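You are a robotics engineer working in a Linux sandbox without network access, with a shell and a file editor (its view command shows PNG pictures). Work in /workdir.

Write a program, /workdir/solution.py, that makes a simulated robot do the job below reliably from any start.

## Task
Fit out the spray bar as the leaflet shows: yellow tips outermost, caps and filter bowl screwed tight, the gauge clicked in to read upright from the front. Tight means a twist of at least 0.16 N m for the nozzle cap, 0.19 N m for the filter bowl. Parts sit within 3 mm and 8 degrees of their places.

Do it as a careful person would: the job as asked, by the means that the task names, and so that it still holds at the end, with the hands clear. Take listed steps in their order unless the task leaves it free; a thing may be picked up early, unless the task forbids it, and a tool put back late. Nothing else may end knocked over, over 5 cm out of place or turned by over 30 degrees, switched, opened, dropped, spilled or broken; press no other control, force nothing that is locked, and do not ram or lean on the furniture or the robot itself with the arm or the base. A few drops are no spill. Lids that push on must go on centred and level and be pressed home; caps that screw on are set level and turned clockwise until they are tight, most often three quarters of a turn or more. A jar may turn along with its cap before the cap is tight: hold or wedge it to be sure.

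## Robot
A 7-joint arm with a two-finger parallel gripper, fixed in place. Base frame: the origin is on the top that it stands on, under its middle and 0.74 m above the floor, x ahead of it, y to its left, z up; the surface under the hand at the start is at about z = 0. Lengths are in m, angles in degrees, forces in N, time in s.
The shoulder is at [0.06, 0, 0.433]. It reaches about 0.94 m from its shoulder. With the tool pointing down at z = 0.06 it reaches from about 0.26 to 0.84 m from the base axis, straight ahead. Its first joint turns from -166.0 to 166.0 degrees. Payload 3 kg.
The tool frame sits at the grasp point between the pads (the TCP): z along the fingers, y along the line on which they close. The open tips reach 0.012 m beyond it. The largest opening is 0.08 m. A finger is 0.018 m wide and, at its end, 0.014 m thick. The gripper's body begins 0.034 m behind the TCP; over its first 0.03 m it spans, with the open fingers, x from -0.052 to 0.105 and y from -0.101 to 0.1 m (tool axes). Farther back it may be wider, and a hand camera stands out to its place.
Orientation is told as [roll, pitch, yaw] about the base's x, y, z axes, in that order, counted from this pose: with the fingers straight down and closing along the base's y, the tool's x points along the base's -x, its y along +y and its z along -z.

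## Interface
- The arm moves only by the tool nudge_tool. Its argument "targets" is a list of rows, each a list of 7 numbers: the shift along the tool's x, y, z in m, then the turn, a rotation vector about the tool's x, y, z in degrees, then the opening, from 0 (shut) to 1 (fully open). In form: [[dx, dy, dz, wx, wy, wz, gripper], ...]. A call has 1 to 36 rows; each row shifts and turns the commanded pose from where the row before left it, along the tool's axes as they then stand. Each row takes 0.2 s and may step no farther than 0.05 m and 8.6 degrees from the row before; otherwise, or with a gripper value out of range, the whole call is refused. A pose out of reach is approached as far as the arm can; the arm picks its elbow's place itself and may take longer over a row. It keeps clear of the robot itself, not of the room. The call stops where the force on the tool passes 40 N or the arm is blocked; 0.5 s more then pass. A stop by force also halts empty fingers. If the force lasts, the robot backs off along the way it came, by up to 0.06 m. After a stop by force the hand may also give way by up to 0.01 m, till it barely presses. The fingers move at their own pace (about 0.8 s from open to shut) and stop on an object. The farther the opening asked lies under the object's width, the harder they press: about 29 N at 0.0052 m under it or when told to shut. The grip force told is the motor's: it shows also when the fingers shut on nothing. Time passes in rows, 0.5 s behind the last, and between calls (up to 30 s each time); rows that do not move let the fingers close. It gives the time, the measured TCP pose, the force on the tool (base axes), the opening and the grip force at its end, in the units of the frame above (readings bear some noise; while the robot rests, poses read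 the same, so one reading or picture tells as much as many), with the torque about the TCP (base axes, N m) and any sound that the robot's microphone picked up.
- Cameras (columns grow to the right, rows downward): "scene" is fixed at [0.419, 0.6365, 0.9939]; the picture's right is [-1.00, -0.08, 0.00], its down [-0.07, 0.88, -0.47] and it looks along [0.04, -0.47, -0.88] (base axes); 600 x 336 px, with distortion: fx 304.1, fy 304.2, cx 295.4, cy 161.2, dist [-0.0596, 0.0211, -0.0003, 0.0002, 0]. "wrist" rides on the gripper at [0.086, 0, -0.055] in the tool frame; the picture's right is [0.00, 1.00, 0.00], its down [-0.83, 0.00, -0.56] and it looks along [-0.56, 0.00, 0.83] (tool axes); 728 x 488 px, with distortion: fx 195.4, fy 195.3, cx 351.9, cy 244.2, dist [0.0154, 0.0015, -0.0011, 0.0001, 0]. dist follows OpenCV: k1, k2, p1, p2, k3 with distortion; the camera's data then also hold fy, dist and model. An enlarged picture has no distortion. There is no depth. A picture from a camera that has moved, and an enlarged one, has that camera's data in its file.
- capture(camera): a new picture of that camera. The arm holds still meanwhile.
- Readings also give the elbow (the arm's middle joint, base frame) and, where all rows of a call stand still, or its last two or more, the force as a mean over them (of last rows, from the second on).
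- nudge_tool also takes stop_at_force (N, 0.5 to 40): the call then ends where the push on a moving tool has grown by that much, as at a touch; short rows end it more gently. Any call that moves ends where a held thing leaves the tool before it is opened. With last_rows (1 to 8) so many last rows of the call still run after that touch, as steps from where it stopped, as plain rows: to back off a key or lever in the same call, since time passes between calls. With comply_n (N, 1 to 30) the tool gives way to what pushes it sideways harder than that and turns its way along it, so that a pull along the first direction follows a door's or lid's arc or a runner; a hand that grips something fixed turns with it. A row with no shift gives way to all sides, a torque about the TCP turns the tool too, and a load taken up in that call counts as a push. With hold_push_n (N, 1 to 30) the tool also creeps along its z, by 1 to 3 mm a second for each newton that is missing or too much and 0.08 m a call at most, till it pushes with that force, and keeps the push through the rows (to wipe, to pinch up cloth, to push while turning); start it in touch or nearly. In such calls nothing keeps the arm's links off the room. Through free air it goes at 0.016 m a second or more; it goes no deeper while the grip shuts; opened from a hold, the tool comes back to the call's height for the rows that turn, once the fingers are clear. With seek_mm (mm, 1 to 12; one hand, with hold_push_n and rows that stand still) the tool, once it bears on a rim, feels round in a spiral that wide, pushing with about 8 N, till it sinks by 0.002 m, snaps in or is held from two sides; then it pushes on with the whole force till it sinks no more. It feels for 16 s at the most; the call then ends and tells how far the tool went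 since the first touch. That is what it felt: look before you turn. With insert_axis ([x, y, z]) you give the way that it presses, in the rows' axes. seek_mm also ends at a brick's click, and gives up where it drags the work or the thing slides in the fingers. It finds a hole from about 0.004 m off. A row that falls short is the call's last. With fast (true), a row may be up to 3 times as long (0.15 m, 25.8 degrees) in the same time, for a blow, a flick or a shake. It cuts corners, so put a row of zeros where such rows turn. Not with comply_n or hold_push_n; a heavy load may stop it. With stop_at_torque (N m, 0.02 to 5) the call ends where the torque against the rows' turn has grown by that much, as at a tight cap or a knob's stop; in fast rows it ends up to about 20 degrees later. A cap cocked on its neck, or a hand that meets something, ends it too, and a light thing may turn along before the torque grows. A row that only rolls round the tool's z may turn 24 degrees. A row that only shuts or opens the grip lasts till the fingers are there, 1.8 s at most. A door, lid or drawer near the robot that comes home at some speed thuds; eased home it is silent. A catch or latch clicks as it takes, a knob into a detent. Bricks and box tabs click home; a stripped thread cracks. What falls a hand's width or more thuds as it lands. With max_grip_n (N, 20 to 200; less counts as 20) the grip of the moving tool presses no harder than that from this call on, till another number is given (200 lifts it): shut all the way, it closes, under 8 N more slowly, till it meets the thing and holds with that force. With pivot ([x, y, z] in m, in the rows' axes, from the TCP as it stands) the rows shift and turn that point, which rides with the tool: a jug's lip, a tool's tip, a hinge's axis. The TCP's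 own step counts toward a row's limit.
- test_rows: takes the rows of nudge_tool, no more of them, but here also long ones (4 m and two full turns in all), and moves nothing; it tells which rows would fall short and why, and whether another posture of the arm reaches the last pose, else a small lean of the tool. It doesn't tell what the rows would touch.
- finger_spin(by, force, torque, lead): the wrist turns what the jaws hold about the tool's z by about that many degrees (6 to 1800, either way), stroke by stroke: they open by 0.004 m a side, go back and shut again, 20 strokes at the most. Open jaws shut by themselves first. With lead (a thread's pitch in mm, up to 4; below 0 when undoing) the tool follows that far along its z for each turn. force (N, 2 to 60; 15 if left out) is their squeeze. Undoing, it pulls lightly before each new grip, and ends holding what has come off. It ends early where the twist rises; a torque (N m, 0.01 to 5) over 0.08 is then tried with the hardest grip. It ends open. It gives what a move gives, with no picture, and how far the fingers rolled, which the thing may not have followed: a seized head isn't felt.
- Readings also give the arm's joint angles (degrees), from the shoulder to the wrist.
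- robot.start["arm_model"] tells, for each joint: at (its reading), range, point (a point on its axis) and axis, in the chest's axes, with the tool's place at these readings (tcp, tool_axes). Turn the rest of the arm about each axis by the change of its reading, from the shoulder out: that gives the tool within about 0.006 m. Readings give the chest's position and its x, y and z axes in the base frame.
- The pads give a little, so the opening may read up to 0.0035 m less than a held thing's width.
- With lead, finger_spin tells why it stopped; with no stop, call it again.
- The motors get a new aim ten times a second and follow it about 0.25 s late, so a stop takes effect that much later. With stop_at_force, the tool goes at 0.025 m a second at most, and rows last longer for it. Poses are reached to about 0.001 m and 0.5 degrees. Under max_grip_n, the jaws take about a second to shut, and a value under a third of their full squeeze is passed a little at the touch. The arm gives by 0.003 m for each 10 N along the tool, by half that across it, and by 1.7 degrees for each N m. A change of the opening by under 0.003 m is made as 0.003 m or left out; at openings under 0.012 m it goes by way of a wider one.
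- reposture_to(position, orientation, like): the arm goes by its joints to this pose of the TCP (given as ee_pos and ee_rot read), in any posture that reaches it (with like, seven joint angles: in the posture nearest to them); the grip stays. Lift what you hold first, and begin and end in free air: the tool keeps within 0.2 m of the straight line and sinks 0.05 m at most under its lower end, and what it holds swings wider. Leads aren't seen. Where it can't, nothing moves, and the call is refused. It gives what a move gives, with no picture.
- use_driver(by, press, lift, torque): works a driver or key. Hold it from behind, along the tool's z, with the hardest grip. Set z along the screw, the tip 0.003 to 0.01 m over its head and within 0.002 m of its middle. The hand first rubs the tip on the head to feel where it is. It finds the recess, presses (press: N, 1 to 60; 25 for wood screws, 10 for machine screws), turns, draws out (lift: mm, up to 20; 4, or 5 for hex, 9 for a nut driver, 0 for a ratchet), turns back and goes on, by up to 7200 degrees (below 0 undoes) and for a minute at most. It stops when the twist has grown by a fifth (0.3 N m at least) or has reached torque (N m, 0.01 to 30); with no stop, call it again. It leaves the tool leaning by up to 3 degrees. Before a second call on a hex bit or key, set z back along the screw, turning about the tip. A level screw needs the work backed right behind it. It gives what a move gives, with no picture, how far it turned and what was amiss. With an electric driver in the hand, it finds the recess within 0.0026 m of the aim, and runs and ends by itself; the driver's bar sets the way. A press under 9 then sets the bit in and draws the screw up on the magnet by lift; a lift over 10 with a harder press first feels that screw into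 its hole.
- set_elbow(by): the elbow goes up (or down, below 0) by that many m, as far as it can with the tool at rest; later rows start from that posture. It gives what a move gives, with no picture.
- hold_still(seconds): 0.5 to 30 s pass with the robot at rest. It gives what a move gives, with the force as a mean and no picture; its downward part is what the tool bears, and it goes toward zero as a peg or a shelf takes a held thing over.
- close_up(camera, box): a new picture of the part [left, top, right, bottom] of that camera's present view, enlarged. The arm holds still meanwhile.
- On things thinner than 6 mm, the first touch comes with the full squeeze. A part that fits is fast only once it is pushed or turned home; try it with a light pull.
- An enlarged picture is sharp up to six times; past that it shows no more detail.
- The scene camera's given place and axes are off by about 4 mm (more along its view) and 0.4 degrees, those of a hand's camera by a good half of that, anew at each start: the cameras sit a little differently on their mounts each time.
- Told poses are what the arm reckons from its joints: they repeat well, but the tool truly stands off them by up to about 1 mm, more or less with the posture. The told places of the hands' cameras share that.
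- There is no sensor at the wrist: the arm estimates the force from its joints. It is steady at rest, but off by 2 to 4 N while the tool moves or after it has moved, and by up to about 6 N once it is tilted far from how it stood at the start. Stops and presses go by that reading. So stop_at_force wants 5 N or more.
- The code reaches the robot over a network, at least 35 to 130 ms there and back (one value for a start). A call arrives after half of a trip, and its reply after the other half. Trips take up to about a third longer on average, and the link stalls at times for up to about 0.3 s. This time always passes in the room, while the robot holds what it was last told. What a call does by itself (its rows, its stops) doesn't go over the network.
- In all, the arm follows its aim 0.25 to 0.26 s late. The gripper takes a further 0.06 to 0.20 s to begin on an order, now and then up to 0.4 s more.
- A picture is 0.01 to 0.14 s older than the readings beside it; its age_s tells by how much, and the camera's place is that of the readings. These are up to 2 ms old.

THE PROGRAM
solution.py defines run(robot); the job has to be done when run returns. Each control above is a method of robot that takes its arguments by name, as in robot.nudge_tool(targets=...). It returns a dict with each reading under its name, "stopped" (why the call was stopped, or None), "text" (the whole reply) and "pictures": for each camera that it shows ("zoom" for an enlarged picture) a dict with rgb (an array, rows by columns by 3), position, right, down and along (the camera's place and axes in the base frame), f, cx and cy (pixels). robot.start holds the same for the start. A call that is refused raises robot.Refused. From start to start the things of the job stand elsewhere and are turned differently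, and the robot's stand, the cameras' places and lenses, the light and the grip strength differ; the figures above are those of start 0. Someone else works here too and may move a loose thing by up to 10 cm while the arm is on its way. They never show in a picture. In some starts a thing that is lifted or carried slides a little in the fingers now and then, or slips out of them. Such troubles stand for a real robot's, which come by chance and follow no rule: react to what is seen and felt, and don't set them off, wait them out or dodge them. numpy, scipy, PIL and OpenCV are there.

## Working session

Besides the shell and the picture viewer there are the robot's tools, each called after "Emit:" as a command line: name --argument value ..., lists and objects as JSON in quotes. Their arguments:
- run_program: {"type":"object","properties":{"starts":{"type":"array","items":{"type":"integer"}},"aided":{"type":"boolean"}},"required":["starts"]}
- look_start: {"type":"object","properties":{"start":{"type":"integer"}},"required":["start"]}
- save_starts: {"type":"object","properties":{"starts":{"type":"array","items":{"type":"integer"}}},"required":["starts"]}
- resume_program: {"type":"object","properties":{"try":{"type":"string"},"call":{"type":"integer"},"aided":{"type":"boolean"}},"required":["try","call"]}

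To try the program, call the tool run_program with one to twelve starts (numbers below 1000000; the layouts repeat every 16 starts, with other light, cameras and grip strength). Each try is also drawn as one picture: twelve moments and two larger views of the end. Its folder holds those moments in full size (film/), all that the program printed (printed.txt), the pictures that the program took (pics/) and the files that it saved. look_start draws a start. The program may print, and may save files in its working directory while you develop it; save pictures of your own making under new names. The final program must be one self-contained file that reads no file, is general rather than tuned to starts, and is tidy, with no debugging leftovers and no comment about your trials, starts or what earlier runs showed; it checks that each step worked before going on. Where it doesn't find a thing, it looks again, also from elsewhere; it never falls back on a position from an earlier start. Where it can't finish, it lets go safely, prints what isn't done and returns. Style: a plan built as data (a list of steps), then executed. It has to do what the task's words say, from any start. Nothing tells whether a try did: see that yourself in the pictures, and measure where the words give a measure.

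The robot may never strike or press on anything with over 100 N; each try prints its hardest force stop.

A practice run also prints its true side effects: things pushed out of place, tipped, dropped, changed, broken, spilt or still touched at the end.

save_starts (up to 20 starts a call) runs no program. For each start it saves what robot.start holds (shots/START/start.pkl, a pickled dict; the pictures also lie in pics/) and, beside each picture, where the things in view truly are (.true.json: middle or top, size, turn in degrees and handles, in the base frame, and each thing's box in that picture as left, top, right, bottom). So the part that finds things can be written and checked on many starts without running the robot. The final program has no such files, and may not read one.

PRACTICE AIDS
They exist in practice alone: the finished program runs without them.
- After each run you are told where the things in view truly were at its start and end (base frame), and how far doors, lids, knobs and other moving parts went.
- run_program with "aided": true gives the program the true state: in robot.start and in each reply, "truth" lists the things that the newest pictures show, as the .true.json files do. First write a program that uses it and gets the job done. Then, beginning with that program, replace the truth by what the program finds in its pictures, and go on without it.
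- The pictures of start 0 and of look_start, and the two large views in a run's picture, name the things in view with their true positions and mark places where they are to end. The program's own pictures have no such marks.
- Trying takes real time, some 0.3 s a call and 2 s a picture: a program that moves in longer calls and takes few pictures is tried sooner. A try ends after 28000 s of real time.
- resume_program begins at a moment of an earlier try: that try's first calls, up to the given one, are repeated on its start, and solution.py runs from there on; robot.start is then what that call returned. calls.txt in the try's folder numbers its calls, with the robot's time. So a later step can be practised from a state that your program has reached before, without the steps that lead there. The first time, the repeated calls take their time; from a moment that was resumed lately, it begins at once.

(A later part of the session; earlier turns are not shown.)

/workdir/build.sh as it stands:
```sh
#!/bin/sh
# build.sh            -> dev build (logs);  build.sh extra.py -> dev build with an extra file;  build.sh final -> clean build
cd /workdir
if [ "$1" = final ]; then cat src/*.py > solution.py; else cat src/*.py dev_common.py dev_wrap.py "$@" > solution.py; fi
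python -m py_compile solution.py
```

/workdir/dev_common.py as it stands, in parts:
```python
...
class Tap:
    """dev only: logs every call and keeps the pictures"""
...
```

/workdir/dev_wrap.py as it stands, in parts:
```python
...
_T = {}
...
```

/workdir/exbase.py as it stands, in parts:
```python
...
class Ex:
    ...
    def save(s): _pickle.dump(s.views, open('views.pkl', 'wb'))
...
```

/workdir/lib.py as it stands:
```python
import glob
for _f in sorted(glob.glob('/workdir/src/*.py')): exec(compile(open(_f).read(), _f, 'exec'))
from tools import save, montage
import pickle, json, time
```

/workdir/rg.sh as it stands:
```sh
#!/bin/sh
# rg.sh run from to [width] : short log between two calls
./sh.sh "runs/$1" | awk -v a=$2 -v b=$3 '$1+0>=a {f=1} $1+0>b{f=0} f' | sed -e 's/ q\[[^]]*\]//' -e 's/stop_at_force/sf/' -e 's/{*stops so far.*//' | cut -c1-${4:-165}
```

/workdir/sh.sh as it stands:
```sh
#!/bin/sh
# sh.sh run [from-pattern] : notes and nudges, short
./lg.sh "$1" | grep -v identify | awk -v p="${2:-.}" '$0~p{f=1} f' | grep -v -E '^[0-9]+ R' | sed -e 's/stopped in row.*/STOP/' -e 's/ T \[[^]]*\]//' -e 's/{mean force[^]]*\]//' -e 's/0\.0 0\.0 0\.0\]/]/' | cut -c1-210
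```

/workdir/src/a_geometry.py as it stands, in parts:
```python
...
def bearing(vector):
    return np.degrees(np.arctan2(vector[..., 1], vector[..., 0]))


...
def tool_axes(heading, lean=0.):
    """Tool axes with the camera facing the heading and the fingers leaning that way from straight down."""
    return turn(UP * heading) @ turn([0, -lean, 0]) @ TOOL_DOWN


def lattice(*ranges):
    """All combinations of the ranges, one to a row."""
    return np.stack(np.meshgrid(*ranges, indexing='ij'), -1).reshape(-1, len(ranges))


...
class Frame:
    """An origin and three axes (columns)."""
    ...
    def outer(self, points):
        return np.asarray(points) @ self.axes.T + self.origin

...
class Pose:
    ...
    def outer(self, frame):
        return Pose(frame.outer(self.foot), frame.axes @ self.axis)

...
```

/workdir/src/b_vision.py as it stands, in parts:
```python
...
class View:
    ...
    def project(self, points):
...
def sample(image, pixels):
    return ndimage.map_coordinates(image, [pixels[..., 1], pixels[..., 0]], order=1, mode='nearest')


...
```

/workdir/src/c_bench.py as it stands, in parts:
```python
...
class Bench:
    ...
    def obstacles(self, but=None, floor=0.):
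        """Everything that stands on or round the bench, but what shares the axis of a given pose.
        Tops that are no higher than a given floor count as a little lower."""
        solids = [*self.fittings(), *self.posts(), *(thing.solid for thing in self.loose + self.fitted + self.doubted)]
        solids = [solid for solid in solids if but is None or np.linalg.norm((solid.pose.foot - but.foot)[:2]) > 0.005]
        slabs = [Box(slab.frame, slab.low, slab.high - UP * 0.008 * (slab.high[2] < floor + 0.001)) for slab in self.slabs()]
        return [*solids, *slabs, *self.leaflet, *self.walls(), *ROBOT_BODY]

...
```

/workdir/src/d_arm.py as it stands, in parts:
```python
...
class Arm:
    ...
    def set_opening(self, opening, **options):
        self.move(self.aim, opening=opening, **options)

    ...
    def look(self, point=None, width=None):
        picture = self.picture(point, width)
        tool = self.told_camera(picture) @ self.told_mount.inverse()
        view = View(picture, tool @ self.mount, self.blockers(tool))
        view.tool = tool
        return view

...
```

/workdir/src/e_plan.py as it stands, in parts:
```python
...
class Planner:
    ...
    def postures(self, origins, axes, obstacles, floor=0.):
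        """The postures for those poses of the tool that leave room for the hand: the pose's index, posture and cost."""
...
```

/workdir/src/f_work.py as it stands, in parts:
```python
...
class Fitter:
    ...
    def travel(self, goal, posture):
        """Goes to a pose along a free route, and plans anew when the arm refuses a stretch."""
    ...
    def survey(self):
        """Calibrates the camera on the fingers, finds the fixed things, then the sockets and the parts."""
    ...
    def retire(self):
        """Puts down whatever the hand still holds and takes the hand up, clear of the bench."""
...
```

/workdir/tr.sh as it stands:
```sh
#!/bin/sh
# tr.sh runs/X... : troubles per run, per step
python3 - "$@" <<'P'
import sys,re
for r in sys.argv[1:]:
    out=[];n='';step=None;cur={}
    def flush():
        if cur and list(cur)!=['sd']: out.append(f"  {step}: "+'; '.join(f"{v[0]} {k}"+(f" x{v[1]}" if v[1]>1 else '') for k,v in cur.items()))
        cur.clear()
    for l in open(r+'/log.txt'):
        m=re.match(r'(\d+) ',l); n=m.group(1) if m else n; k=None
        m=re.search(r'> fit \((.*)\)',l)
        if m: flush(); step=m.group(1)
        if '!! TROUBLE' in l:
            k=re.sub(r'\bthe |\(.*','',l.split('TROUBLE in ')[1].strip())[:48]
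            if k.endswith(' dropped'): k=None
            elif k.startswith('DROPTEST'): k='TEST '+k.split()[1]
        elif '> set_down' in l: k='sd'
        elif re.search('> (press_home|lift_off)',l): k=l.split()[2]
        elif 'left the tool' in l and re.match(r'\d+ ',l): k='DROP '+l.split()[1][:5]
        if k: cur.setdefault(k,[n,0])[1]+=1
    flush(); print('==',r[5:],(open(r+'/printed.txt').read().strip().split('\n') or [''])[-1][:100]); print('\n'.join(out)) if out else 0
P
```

```bash
cd /workdir; ./tr.sh runs/047_* | cut -c1-260; for r in runs/047_*; do grep -o "hardest press of base trunk or arm so far: [0-9]* N" $r/log.txt | tail -1; done; cat runs/047_*/printed.txt; grep -h "40 N\|force on" runs/047_start135/log.txt runs/047_start137/log.txt | cut -c1-250 | head; grep -h finger_spin runs/047_start135/log.txt | cut -c1-330 | head -12
```

```text
== 047_start128 
  seal port 1: 160 DROP nudge
  yellow tip port 1: 186 take yellow tip is no longer where it was
== 047_start129 
  yellow tip port 1: 191 take yellow tip is no longer where it was
  filter bowl neck: 807 sd x2; 825 take filter bowl is no longer where it was
== 047_start130 
  filter bowl neck: 745 sd; 749 measure_load filter bowl was not seen in fingers
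== 047_start131 
  seal port 3: 419 DROP nudge
  seal port 4: 453 DROP nudge
== 047_start132 
  cap port 1: 204 take cap is no longer where it was
== 047_start133 
  strainer port 1: 105 DROP nudge; 108 measure_load strainer slipped out of fingers
== 047_start134 
  cap port 2: 537 take cap is no longer where it was
== 047_start135 
  seal port 3: 393 DROP nudge; 396 take seal did not come with hand
== 047_start136 
  strainer port 3: 303 DROP nudge; 306 measure_load strainer slipped out of fingers
== 047_start137 
== 047_start138 
  cap port 2: 575 take cap is no longer where it was
== 047_start139 
136 nudge_tool {'targets': '11 rows sum [-4.5, 0.0, 12.3, 0.0, 0.0, 0.0] g 0.0', 'stop_at_force': 7.0} -> 135.1 [0.3006, 0.3643, 0.0889] [-0.1, 20.1, 59.8] F [0.6, 0.7, 1.0] T [0.05, 0.04, 0.02] gap 0.0194 35.9 stopped in row 11: the force on the too
137 nudge_tool {'targets': '3 rows sum [-0.9, 0.0, 2.5, -0.0, -0.1, -0.2] g 0.0', 'stop_at_force': 7.0} -> 136.5 [0.3007, 0.3645, 0.0889] [-0.1, 20.1, 59.8] F [0.6, 0.9, 1.3] T [0.01, 0.06, 0.04] gap 0.0194 36.4 stopped in row 3: the force on the too
168 nudge_tool {'targets': '9 rows sum [0.0, 0.0, 10.1, 0.0, 0.0, 0.0] g 19.5', 'stop_at_force': 7.0} -> 176.8 [0.2999, 0.3633, 0.0942] [-0.1, 0.0, 60.2] F [-0.7, 1.6, 0.3] T [-0.14, -0.02, -0.07] gap 0.0205 7.9 stopped in row 5: the force on the too
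169 nudge_tool {'targets': '6 rows sum [0.0, 0.0, 6.1, -0.1, 0.0, 0.2] g 19.5', 'stop_at_force': 7.0} -> 178.3 [0.3002, 0.3637, 0.0942] [-0.1, 0.0, 60.2] F [-0.7, 0.9, 0.7] T [-0.01, -0.01, -0.07] gap 0.0205 7.2 stopped in row 4: the force on the too
201 nudge_tool {'targets': '6 rows sum [0.0, -0.0, 7.1, 0.0, 0.0, 0.0] g 0.0', 'stop_at_force': 7.0} -> 223.7 [0.3001, 0.3629, 0.103] [0.1, -0.1, 60.0] F [-0.1, 0.3, 1.8] T [0.1, -0.04, 0.05] gap 0.0148 35.9 stopped in row 6: the force on the tool ch
202 nudge_tool {'targets': '3 rows sum [0.0, -0.0, 2.6, 0.1, 0.1, 0.0] g 0.0', 'stop_at_force': 7.0} -> 225.3 [0.3003, 0.3631, 0.1031] [0.1, -0.1, 60.0] F [-0.3, -0.1, 0.8] T [0.12, -0.1, -0.04] gap 0.0148 36.8 stopped in row 3: the force on the tool
234 nudge_tool {'targets': '14 rows sum [-0.0, 0.0, 15.6, 0.0, 0.0, 0.0] g 0.0', 'stop_at_force': 7.0} -> 265.5 [0.2998, 0.3625, 0.0949] [0.0, 0.1, 60.1] F [-1.5, -1.0, 0.8] T [0.1, -0.16, 0.02] gap 0.0327 35.8 stopped in row 5: the force on the tool
235 nudge_tool {'targets': '11 rows sum [-0.0, -0.0, 12.1, -0.0, 0.0, 0.1] g 0.0', 'stop_at_force': 7.0} -> 266.7 [0.2998, 0.3625, 0.0949] [0.0, 0.1, 60.1] F [-1.6, -0.9, 1.1] T [0.1, -0.17, 0.02] gap 0.0327 36.4 stopped in row 3: the force on the to
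270 nudge_tool {'targets': '11 rows sum [-0.0, -0.0, 13.1, 0.0, 0.0, 0.0] g 0.0', 'stop_at_force': 7.0} -> 416.2 [0.3002, 0.2978, 0.0873] [0.0, -0.1, 50.1] F [0.5, 0.6, 0.5] T [0.12, 0.07, 0.02] gap 0.0194 36.0 stopped in row 11: the force on the too
271 nudge_tool {'targets': '3 rows sum [0.0, -0.0, 2.7, -0.0, 0.2, 0.1] g 0.0', 'stop_at_force': 7.0} -> 417.6 [0.3, 0.2979, 0.0873] [0.0, -0.1, 50.1] F [0.6, 1.3, 0.1] T [0.06, -0.08, -0.03] gap 0.0194 35.6 stopped in row 3: the force on the tool ch
236 finger_spin {'by': 1440, 'force': 15, 'torque': 0.28, 'lead': 3} -> 332.7 [0.3001, 0.3628, 0.0881] [0.1, 0.5, -90.5] F [-0.2, 0.8, -0.8] T [0.08, -0.07, -0.01] gap 0.0509 0.0   {'mean force': [-0.22, 0.77, -0.81], 'fingers rolled': 1050.0, 'strokes': 7} 
237 finger_spin {'by': 1440, 'force': 30, 'torque': 0.28, 'lead': 3} -> 358.2 [0.3006, 0.363, 0.0874] [-0.1, -0.1, 17.7] F [-0.2, 1.2, -1.6] T [0.07, -0.08, -0.02] gap 0.0509 0.0 the twist at the wrist rose to the torque asked for ['stopped: the twist at the wrist rose to the torque asked for'] {'mean force': [-0.25, 1.14, -1.56
238 finger_spin {'by': 1440, 'force': 30, 'torque': 0.28, 'lead': 3} -> 370.9 [0.3005, 0.363, 0.0872] [0.0, -0.1, 16.7] F [0.6, 0.4, 0.1] T [0.03, 0.08, -0.1] gap 0.0509 0.1 the twist at the wrist rose to the torque asked for ['stopped: the twist at the wrist rose to the torque asked for'] {'mean force': [0.4, 0.6, -0.03], 'fing
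633 finger_spin {'by': 1440, 'force': 15, 'torque': 0.28, 'lead': 3} -> 1021.4 [0.3, 0.2979, 0.0871] [-0.2, -0.6, -100.8] F [-0.5, -1.9, 0.3] T [0.25, 0.08, 0.05] gap 0.0509 0.0   {'mean force': [-0.44, -1.84, 0.41], 'stops so far': '1, the hardest at 40 N', 'fingers rolled': 1050.0, 'strokes': 7} 
634 finger_spin {'by': 1440, 'force': 30, 'torque': 0.28, 'lead': 3} -> 1047.0 [0.3001, 0.298, 0.0866] [0.0, 0.3, 3.1] F [-0.5, -0.7, -0.6] T [0.04, -0.02, -0.08] gap 0.0509 0.2 the twist at the wrist rose to the torque asked for ['stopped: the twist at the wrist rose to the torque asked for'] {'mean force': [-0.36, -0.53, -0.52
635 finger_spin {'by': 1440, 'force': 30, 'torque': 0.28, 'lead': 3} -> 1059.7 [0.3003, 0.298, 0.0863] [0.0, 0.3, 2.1] F [-1.2, -0.7, 0.3] T [0.13, -0.12, 0.11] gap 0.0509 0.1 the twist at the wrist rose to the torque asked for ['stopped: the twist at the wrist rose to the torque asked for'] {'mean force': [-1.19, -0.59, 0.24], 
670 finger_spin {'by': 1440, 'force': 15, 'torque': 0.28, 'lead': 3} -> 1168.5 [0.2999, 0.2328, 0.0884] [-0.2, 0.1, -110.8] F [0.5, 0.0, -0.2] T [0.0, 0.12, -0.03] gap 0.0521 0.1   {'mean force': [0.35, -0.21, -1.62], 'stops so far': '1, the hardest at 40 N', 'fingers rolled': 1050.0, 'strokes': 7} 
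671 finger_spin {'by': 1440, 'force': 30, 'torque': 0.28, 'lead': 3} -> 1194.8 [0.3003, 0.2328, 0.0874] [0.3, -0.4, -16.9] F [-0.1, 0.8, 0.6] T [-0.09, 0.01, -0.03] gap 0.0521 0.2 the twist at the wrist rose to the torque asked for ['stopped: the twist at the wrist rose to the torque asked for'] {'mean force': [-0.09, 0.91, 0.71
672 finger_spin {'by': 1440, 'force': 30, 'torque': 0.28, 'lead': 3} -> 1207.3 [0.3, 0.2329, 0.0873] [0.0, -0.5, -19.4] F [-1.2, 0.8, 0.2] T [-0.07, -0.1, 0.0] gap 0.0509 0.1 the twist at the wrist rose to the torque asked for ['stopped: the twist at the wrist rose to the torque asked for'] {'mean force': [-1.26, 0.74, 0.22], 's
707 finger_spin {'by': 1440, 'force': 15, 'torque': 0.28, 'lead': 3} -> 1317.9 [0.3001, 0.1683, 0.0882] [0.1, -0.5, 138.8] F [-0.8, 0.4, -0.7] T [-0.06, -0.02, -0.01] gap 0.0517 0.1   {'mean force': [-0.64, -0.34, -0.69], 'stops so far': '1, the hardest at 40 N', 'fingers rolled': 1160.0, 'strokes': 7} 
708 finger_spin {'by': 1440, 'force': 30, 'torque': 0.28, 'lead': 3} -> 1340.7 [0.3, 0.1683, 0.0886] [-0.1, 0.5, -72.7] F [-2.2, -0.9, 1.0] T [0.2, -0.23, -0.02] gap 0.0521 0.1 the twist at the wrist rose to the torque asked for ['stopped: the twist at the wrist rose to the torque asked for'] {'mean force': [-2.11, -0.98, 1.17],
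709 finger_spin {'by': 1440, 'force': 30, 'torque': 0.28, 'lead': 3} -> 1353.5 [0.3, 0.1685, 0.0886] [0.0, 0.3, -77.3] F [-1.5, 1.0, -0.6] T [0.01, -0.2, 0.12] gap 0.0509 0.2 the twist at the wrist rose to the torque asked for ['stopped: the twist at the wrist rose to the torque asked for'] {'mean force': [-1.59, 0.89, -0.36], '
```

```bash
cd /workdir && for r in 135 137; do n=$(grep -m1 "stops so far" runs/047_start$r/log.txt | cut -d' ' -f1); ./rg.sh 047_start$r $((n-3)) $((n+1)) 230 | grep "^[0-9]"; echo; done;  ./rg.sh 047_start129 800 830 190 | grep -v "^[0-9]" | grep -v notice; ./rg.sh 047_start130 738 752 190 | grep -v "^[0-9]" | grep -v notice; python vw.py runs/047_start129 825 -g; cp v/a.png v/b.png; python vw.py runs/047_start130 749 -g; python -c "
import cv2,numpy as np
cv2.imwrite('v/a.png',np.hstack([cv2.imread('v/b.png'),cv2.imread('v/a.png')]))"
```

```text
301 n {2 [8.0 0.3 13.6 ] g 0.0} -> 456.3 [0.3003 0.2329 0.1158] [0.1 10.1 40.0] F [-1.3 1.9 0.1] gap 0.0194 36.0    
302 n {7 [-3.1 0.0 17.7 ] g 0.0 sf: 7.0} -> 458.3 [0.3005 0.2333 0.0984] [0.1 9.9 39.9] F [3.9 1.8 0.6] gap 0.0194 36.0    
303 n {11 [-2.3 0.0 12.9 ] g 0.0 sf: 7.0} -> 461.0 [0.3005 0.2333 0.0874] [0.1 10.1 40.0] F [1.2 1.6 0.3] gap 0.0194 35.8 STOP
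304 n {3 [-0.5 -0.0 3.0 0.1 -0.1 -0.0] g 0.0 sf: 7.0} -> 462.1 [0.3005 0.2334 0.0874] [0.1 10.1 40.0] F [0.3 1.3 1.0] gap 0.0194 35.5 STOP

316 n {3 [8.7 -0.0 13.7 0.0 0.0 -0.0] g 0.0} -> 434.9 [0.3769 -0.0475 0.1157] [-0.2 10.3 -10.1] F [0.1 -2.2 2.2] gap 0.0199 25.2    
317 n {7 [-3.2 0.0 17.7 ] g 0.0 sf: 7.0} -> 436.9 [0.3773 -0.0474 0.0979] [-0.2 10.2 -10.1] F [1.3 -4.2 2.7] gap 0.0199 24.8    
318 n {11 [-2.3 0.0 12.9 ] g 0.0 sf: 7.0} -> 439.7 [0.3777 -0.0473 0.0871] [-0.2 10.2 -10.1] F [0.5 -2.9 1.1] gap 0.0199 24.4 STOP
319 n {2 [-0.4 0.0 2.1 -0.2 -0.1 -0.1] g 0.0 sf: 7.0} -> 440.7 [0.3779 -0.0474 0.0871] [-0.2 10.2 -10.1] F [0.1 -2.4 1.8] gap 0.0199 25.0 STOP

  # measure_load like 0.81 d[0.0 0.4 0.2] P[36.7 -0.0 20.8]ax[-0.903 -0.0 -0.429] lean 64.6 tilt 92.6 TRUE none
  # way_to_socket (neck) -> None 
  # > set_down ()
  # > lower (Way(at [430.8 -143.9 26.4] h340 l-25 hov[0.0 0.0 72.0] c0.01) [0.42 -0.14 0.0])
  # measure_load like 0.85 d[0.1 -0.1 0.1] P[36.7 0.0 20.8]ax[-0.903 -0.0 -0.429] lean 64.6 tilt 89.8 TRUE none
  # > search (filter bowl)
  # choose (filter bowl neck) -> (filter bowlP[390.5 -131.5 24.3]ax[0.965 -0.258 -0.052] Way(at [430.8 -142.3 25.1] h165 l32 hov[0.0 0.0 59.0] c0.37)) 
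  # > take (filter bowlP[390.5 -131.5 24.3]ax[0.965 -0.258 -0.052] Way(at [430.8 -142.3 25.1] h165 l32 hov[0.0 0.0 59.0] c0.37))
  # locate SpaleP[390.5 -131.5 24.3]ax[0.965 -0.258 -0.052]->(P[392.1 -130.0 24.5]ax[0.96 -0.272 -0.072] 0.473) TRUE none
  # !! TROUBLE in take the filter bowl is no longer where it was
  # > recover ()
  # > look_at ([0.431 -0.142 0.084] 0.22)
  # > inspect (filter bowl neck)
  # locate SgreenP[538.1 -300.5 44.0]->(P[536.7 -299.6 43.4]ax[0.042 -0.026 0.999] 1) TRUE element d[0.1 0.3 0.6] tilt 0 yaw -172.0
  # > search (filter bowl)
  # choose (filter bowl neck) -> (filter bowlP[393.5 -130.5 25.1]ax[0.937 -0.345 -0.057] Way(at [433.6 -145.3 24.7] h340 l-56 hov[0.0 0.0 58.0] c0.94)) 
  # > take (filter bowlP[393.5 -130.5 25.1]ax[0.937 -0.345 -0.057] Way(at [433.6 -145.3 24.7] h340 l-56 hov[0.0 0.0 58.0] c0.94))
  # measure_load like 0.83 d[0.6 0.0 0.5] P[28.1 0.0 32.4]ax[-0.702 -0.0 -0.712] lean 44.6 tilt 92.6 TRUE bowl d[-0.2 -0.1 0.0] tilt 93 yaw -109.0
  # way_to_socket (neck) -> None 
  # > set_down ()
  # > lower (Way(at [141.1 518.7 44.9] h130 l40 hov[0.0 0.0 72.0] c0.36) [0.14 0.52 0.0])
  # !! TROUBLE in measure_load the filter bowl was not seen in the fingers
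```

View /workdir/v/a.png

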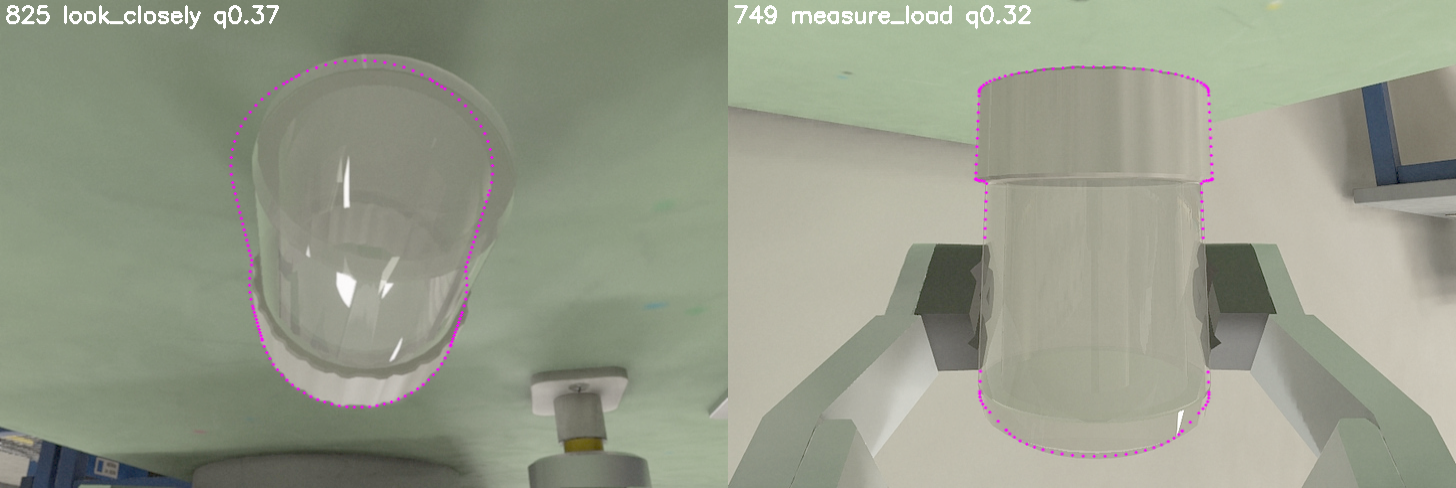

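```bash
cd /workdir && ls v | head -50; ls runs | head -8
```

```text
a.png
b.png
c.png
gauge.pkl
ident.pkl
inhand.pkl
inhand_c.pkl
keep.py
layouts.txt
m_scene0.png
m_scene1.png
m_wrist0.png
m_wrist1.png
sealv.pkl
views.pkl
views_a.pkl
002_start1
003_start5
004_start0
005_start7
006_start0
006_start1
007_start0
007_start16
```

```bash
cd /workdir && cat > x_leaf.py <<'E'
def run(robot):
    from PIL import Image
    _T['tap'] = Tap(robot); _T['views'] = open('views.pkl', 'wb')
    f = Fitter(_T['tap']); f.survey(); arm = f.arm
    L = f.bench.leaflet[0].frame
    best = None
    for back in (0.2, 0.24, 0.28):
      for lean in (60, 50, 40, 30):
        h = bearing(L.axes[:, 1])
        ax = tool_axes(h, lean)
        mid = L.outer([0, 0, 0.16])
        eye = mid - L.axes[:, 1] * back
        goal = Frame(eye - ax @ arm.mount.origin, ax)
        i, q, c = f.planner.postures(goal.origin[None], goal.axes[None], f.bench.obstacles(), 0.01)
        if len(i) and best is None: best = goal, q[c.argmin()]
    f.travel(*best); arm.set_opening(0.08)
    tiles = []
    for z in (0.255, 0.155, 0.055):
        row = []
        for x in (-0.14, 0, 0.14):
            v = arm.look(L.outer([x, 0, z]), 0.15)
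            g = lattice(np.linspace(z + 0.05, z - 0.05, 360), np.linspace(x - 0.07, x + 0.07, 504))
            px = v.project(L.outer(np.c_[g[:, 1], 0 * g[:, 0], g[:, 0]]))
            row.append(np.stack([sample(np.exp(v.log[..., k]) - 8, px) for k in range(3)], -1).reshape(360, 504, 3))
        tiles.append(np.hstack(row))
    Image.fromarray(np.uint8(np.clip(np.vstack(tiles), 0, 255))).save('leaf.png')
    f.retire()
E
./build.sh x_leaf.py
```

```text
(no output)
```

Emit:
run_program --starts '[146]' --aided true

```text
start 146: the program ran to its end; ended at 116 s after 134 calls; force stops 0; side effects: none; picture: runs/048_start146/film.png
truly, at the start (base frame, m): nozzle strainer middle [0.431, 0.41, 0.022], turned 102.0 degrees; nozzle seal middle [0.284, 0.687, 0.017], turned -90.0 degrees; yellow spray tip middle [0.155, 0.063, 0.011], turned -98.0 degrees; nozzle strainer middle [0.391, 0.467, 0.022], turned -6.0 degrees; nozzle seal middle [0.284, 0.642, 0.017], turned -90.0 degrees; blue spray tip middle [0.144, -0.17, 0.011], turned -87.0 degrees; nozzle strainer middle [0.202, 0.737, 0.022], turned 171.0 degrees; nozzle seal middle [0.284, 0.597, 0.017], turned -90.0 degrees; blue spray tip middle [0.387, 0.111, 0.011], turned -71.0 degrees; nozzle strainer middle [0.222, 0.278, 0.022], turned 155.0 degrees; nozzle seal middle [0.284, 0.553, 0.017], turned -90.0 degrees; yellow spray tip middle [0.26, -0.07, 0.011], turned -80.0 degrees; filter element middle [0.396, 0.303, 0.028], turned -81.0 degrees; nozzle cap middle [0.461, -0.003, 0.014], turned -86.0 degrees; nozzle cap middle [0.209, -0.103, 0.014], turned -92.0 degrees; nozzle cap middle [0.337, 0.02, 0.014], turned -60.0 degrees
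truly, at the end (base frame, m): nozzle strainer middle [0.431, 0.41, 0.022], turned 102.0 degrees; nozzle seal middle [0.284, 0.687, 0.017], turned -90.0 degrees; yellow spray tip middle [0.155, 0.063, 0.011], turned -98.0 degrees; nozzle strainer middle [0.391, 0.467, 0.022], turned -6.0 degrees; nozzle seal middle [0.284, 0.642, 0.017], turned -90.0 degrees; blue spray tip middle [0.144, -0.17, 0.011], turned -87.0 degrees; nozzle strainer middle [0.202, 0.737, 0.022], turned 171.0 degrees; nozzle seal middle [0.284, 0.597, 0.017], turned -90.0 degrees; blue spray tip middle [0.387, 0.111, 0.011], turned -71.0 degrees; nozzle strainer middle [0.222, 0.278, 0.022], turned 155.0 degrees; nozzle seal middle [0.284, 0.553, 0.017], turned -90.0 degrees; yellow spray tip middle [0.26, -0.07, 0.011], turned -80.0 degrees; filter element middle [0.396, 0.303, 0.028], turned -81.0 degrees; nozzle cap middle [0.461, -0.003, 0.014], turned -86.0 degrees; nozzle cap middle [0.209, -0.103, 0.014], turned -92.0 degrees; nozzle cap middle [0.337, 0.02, 0.014], turned -60.0 degrees
```

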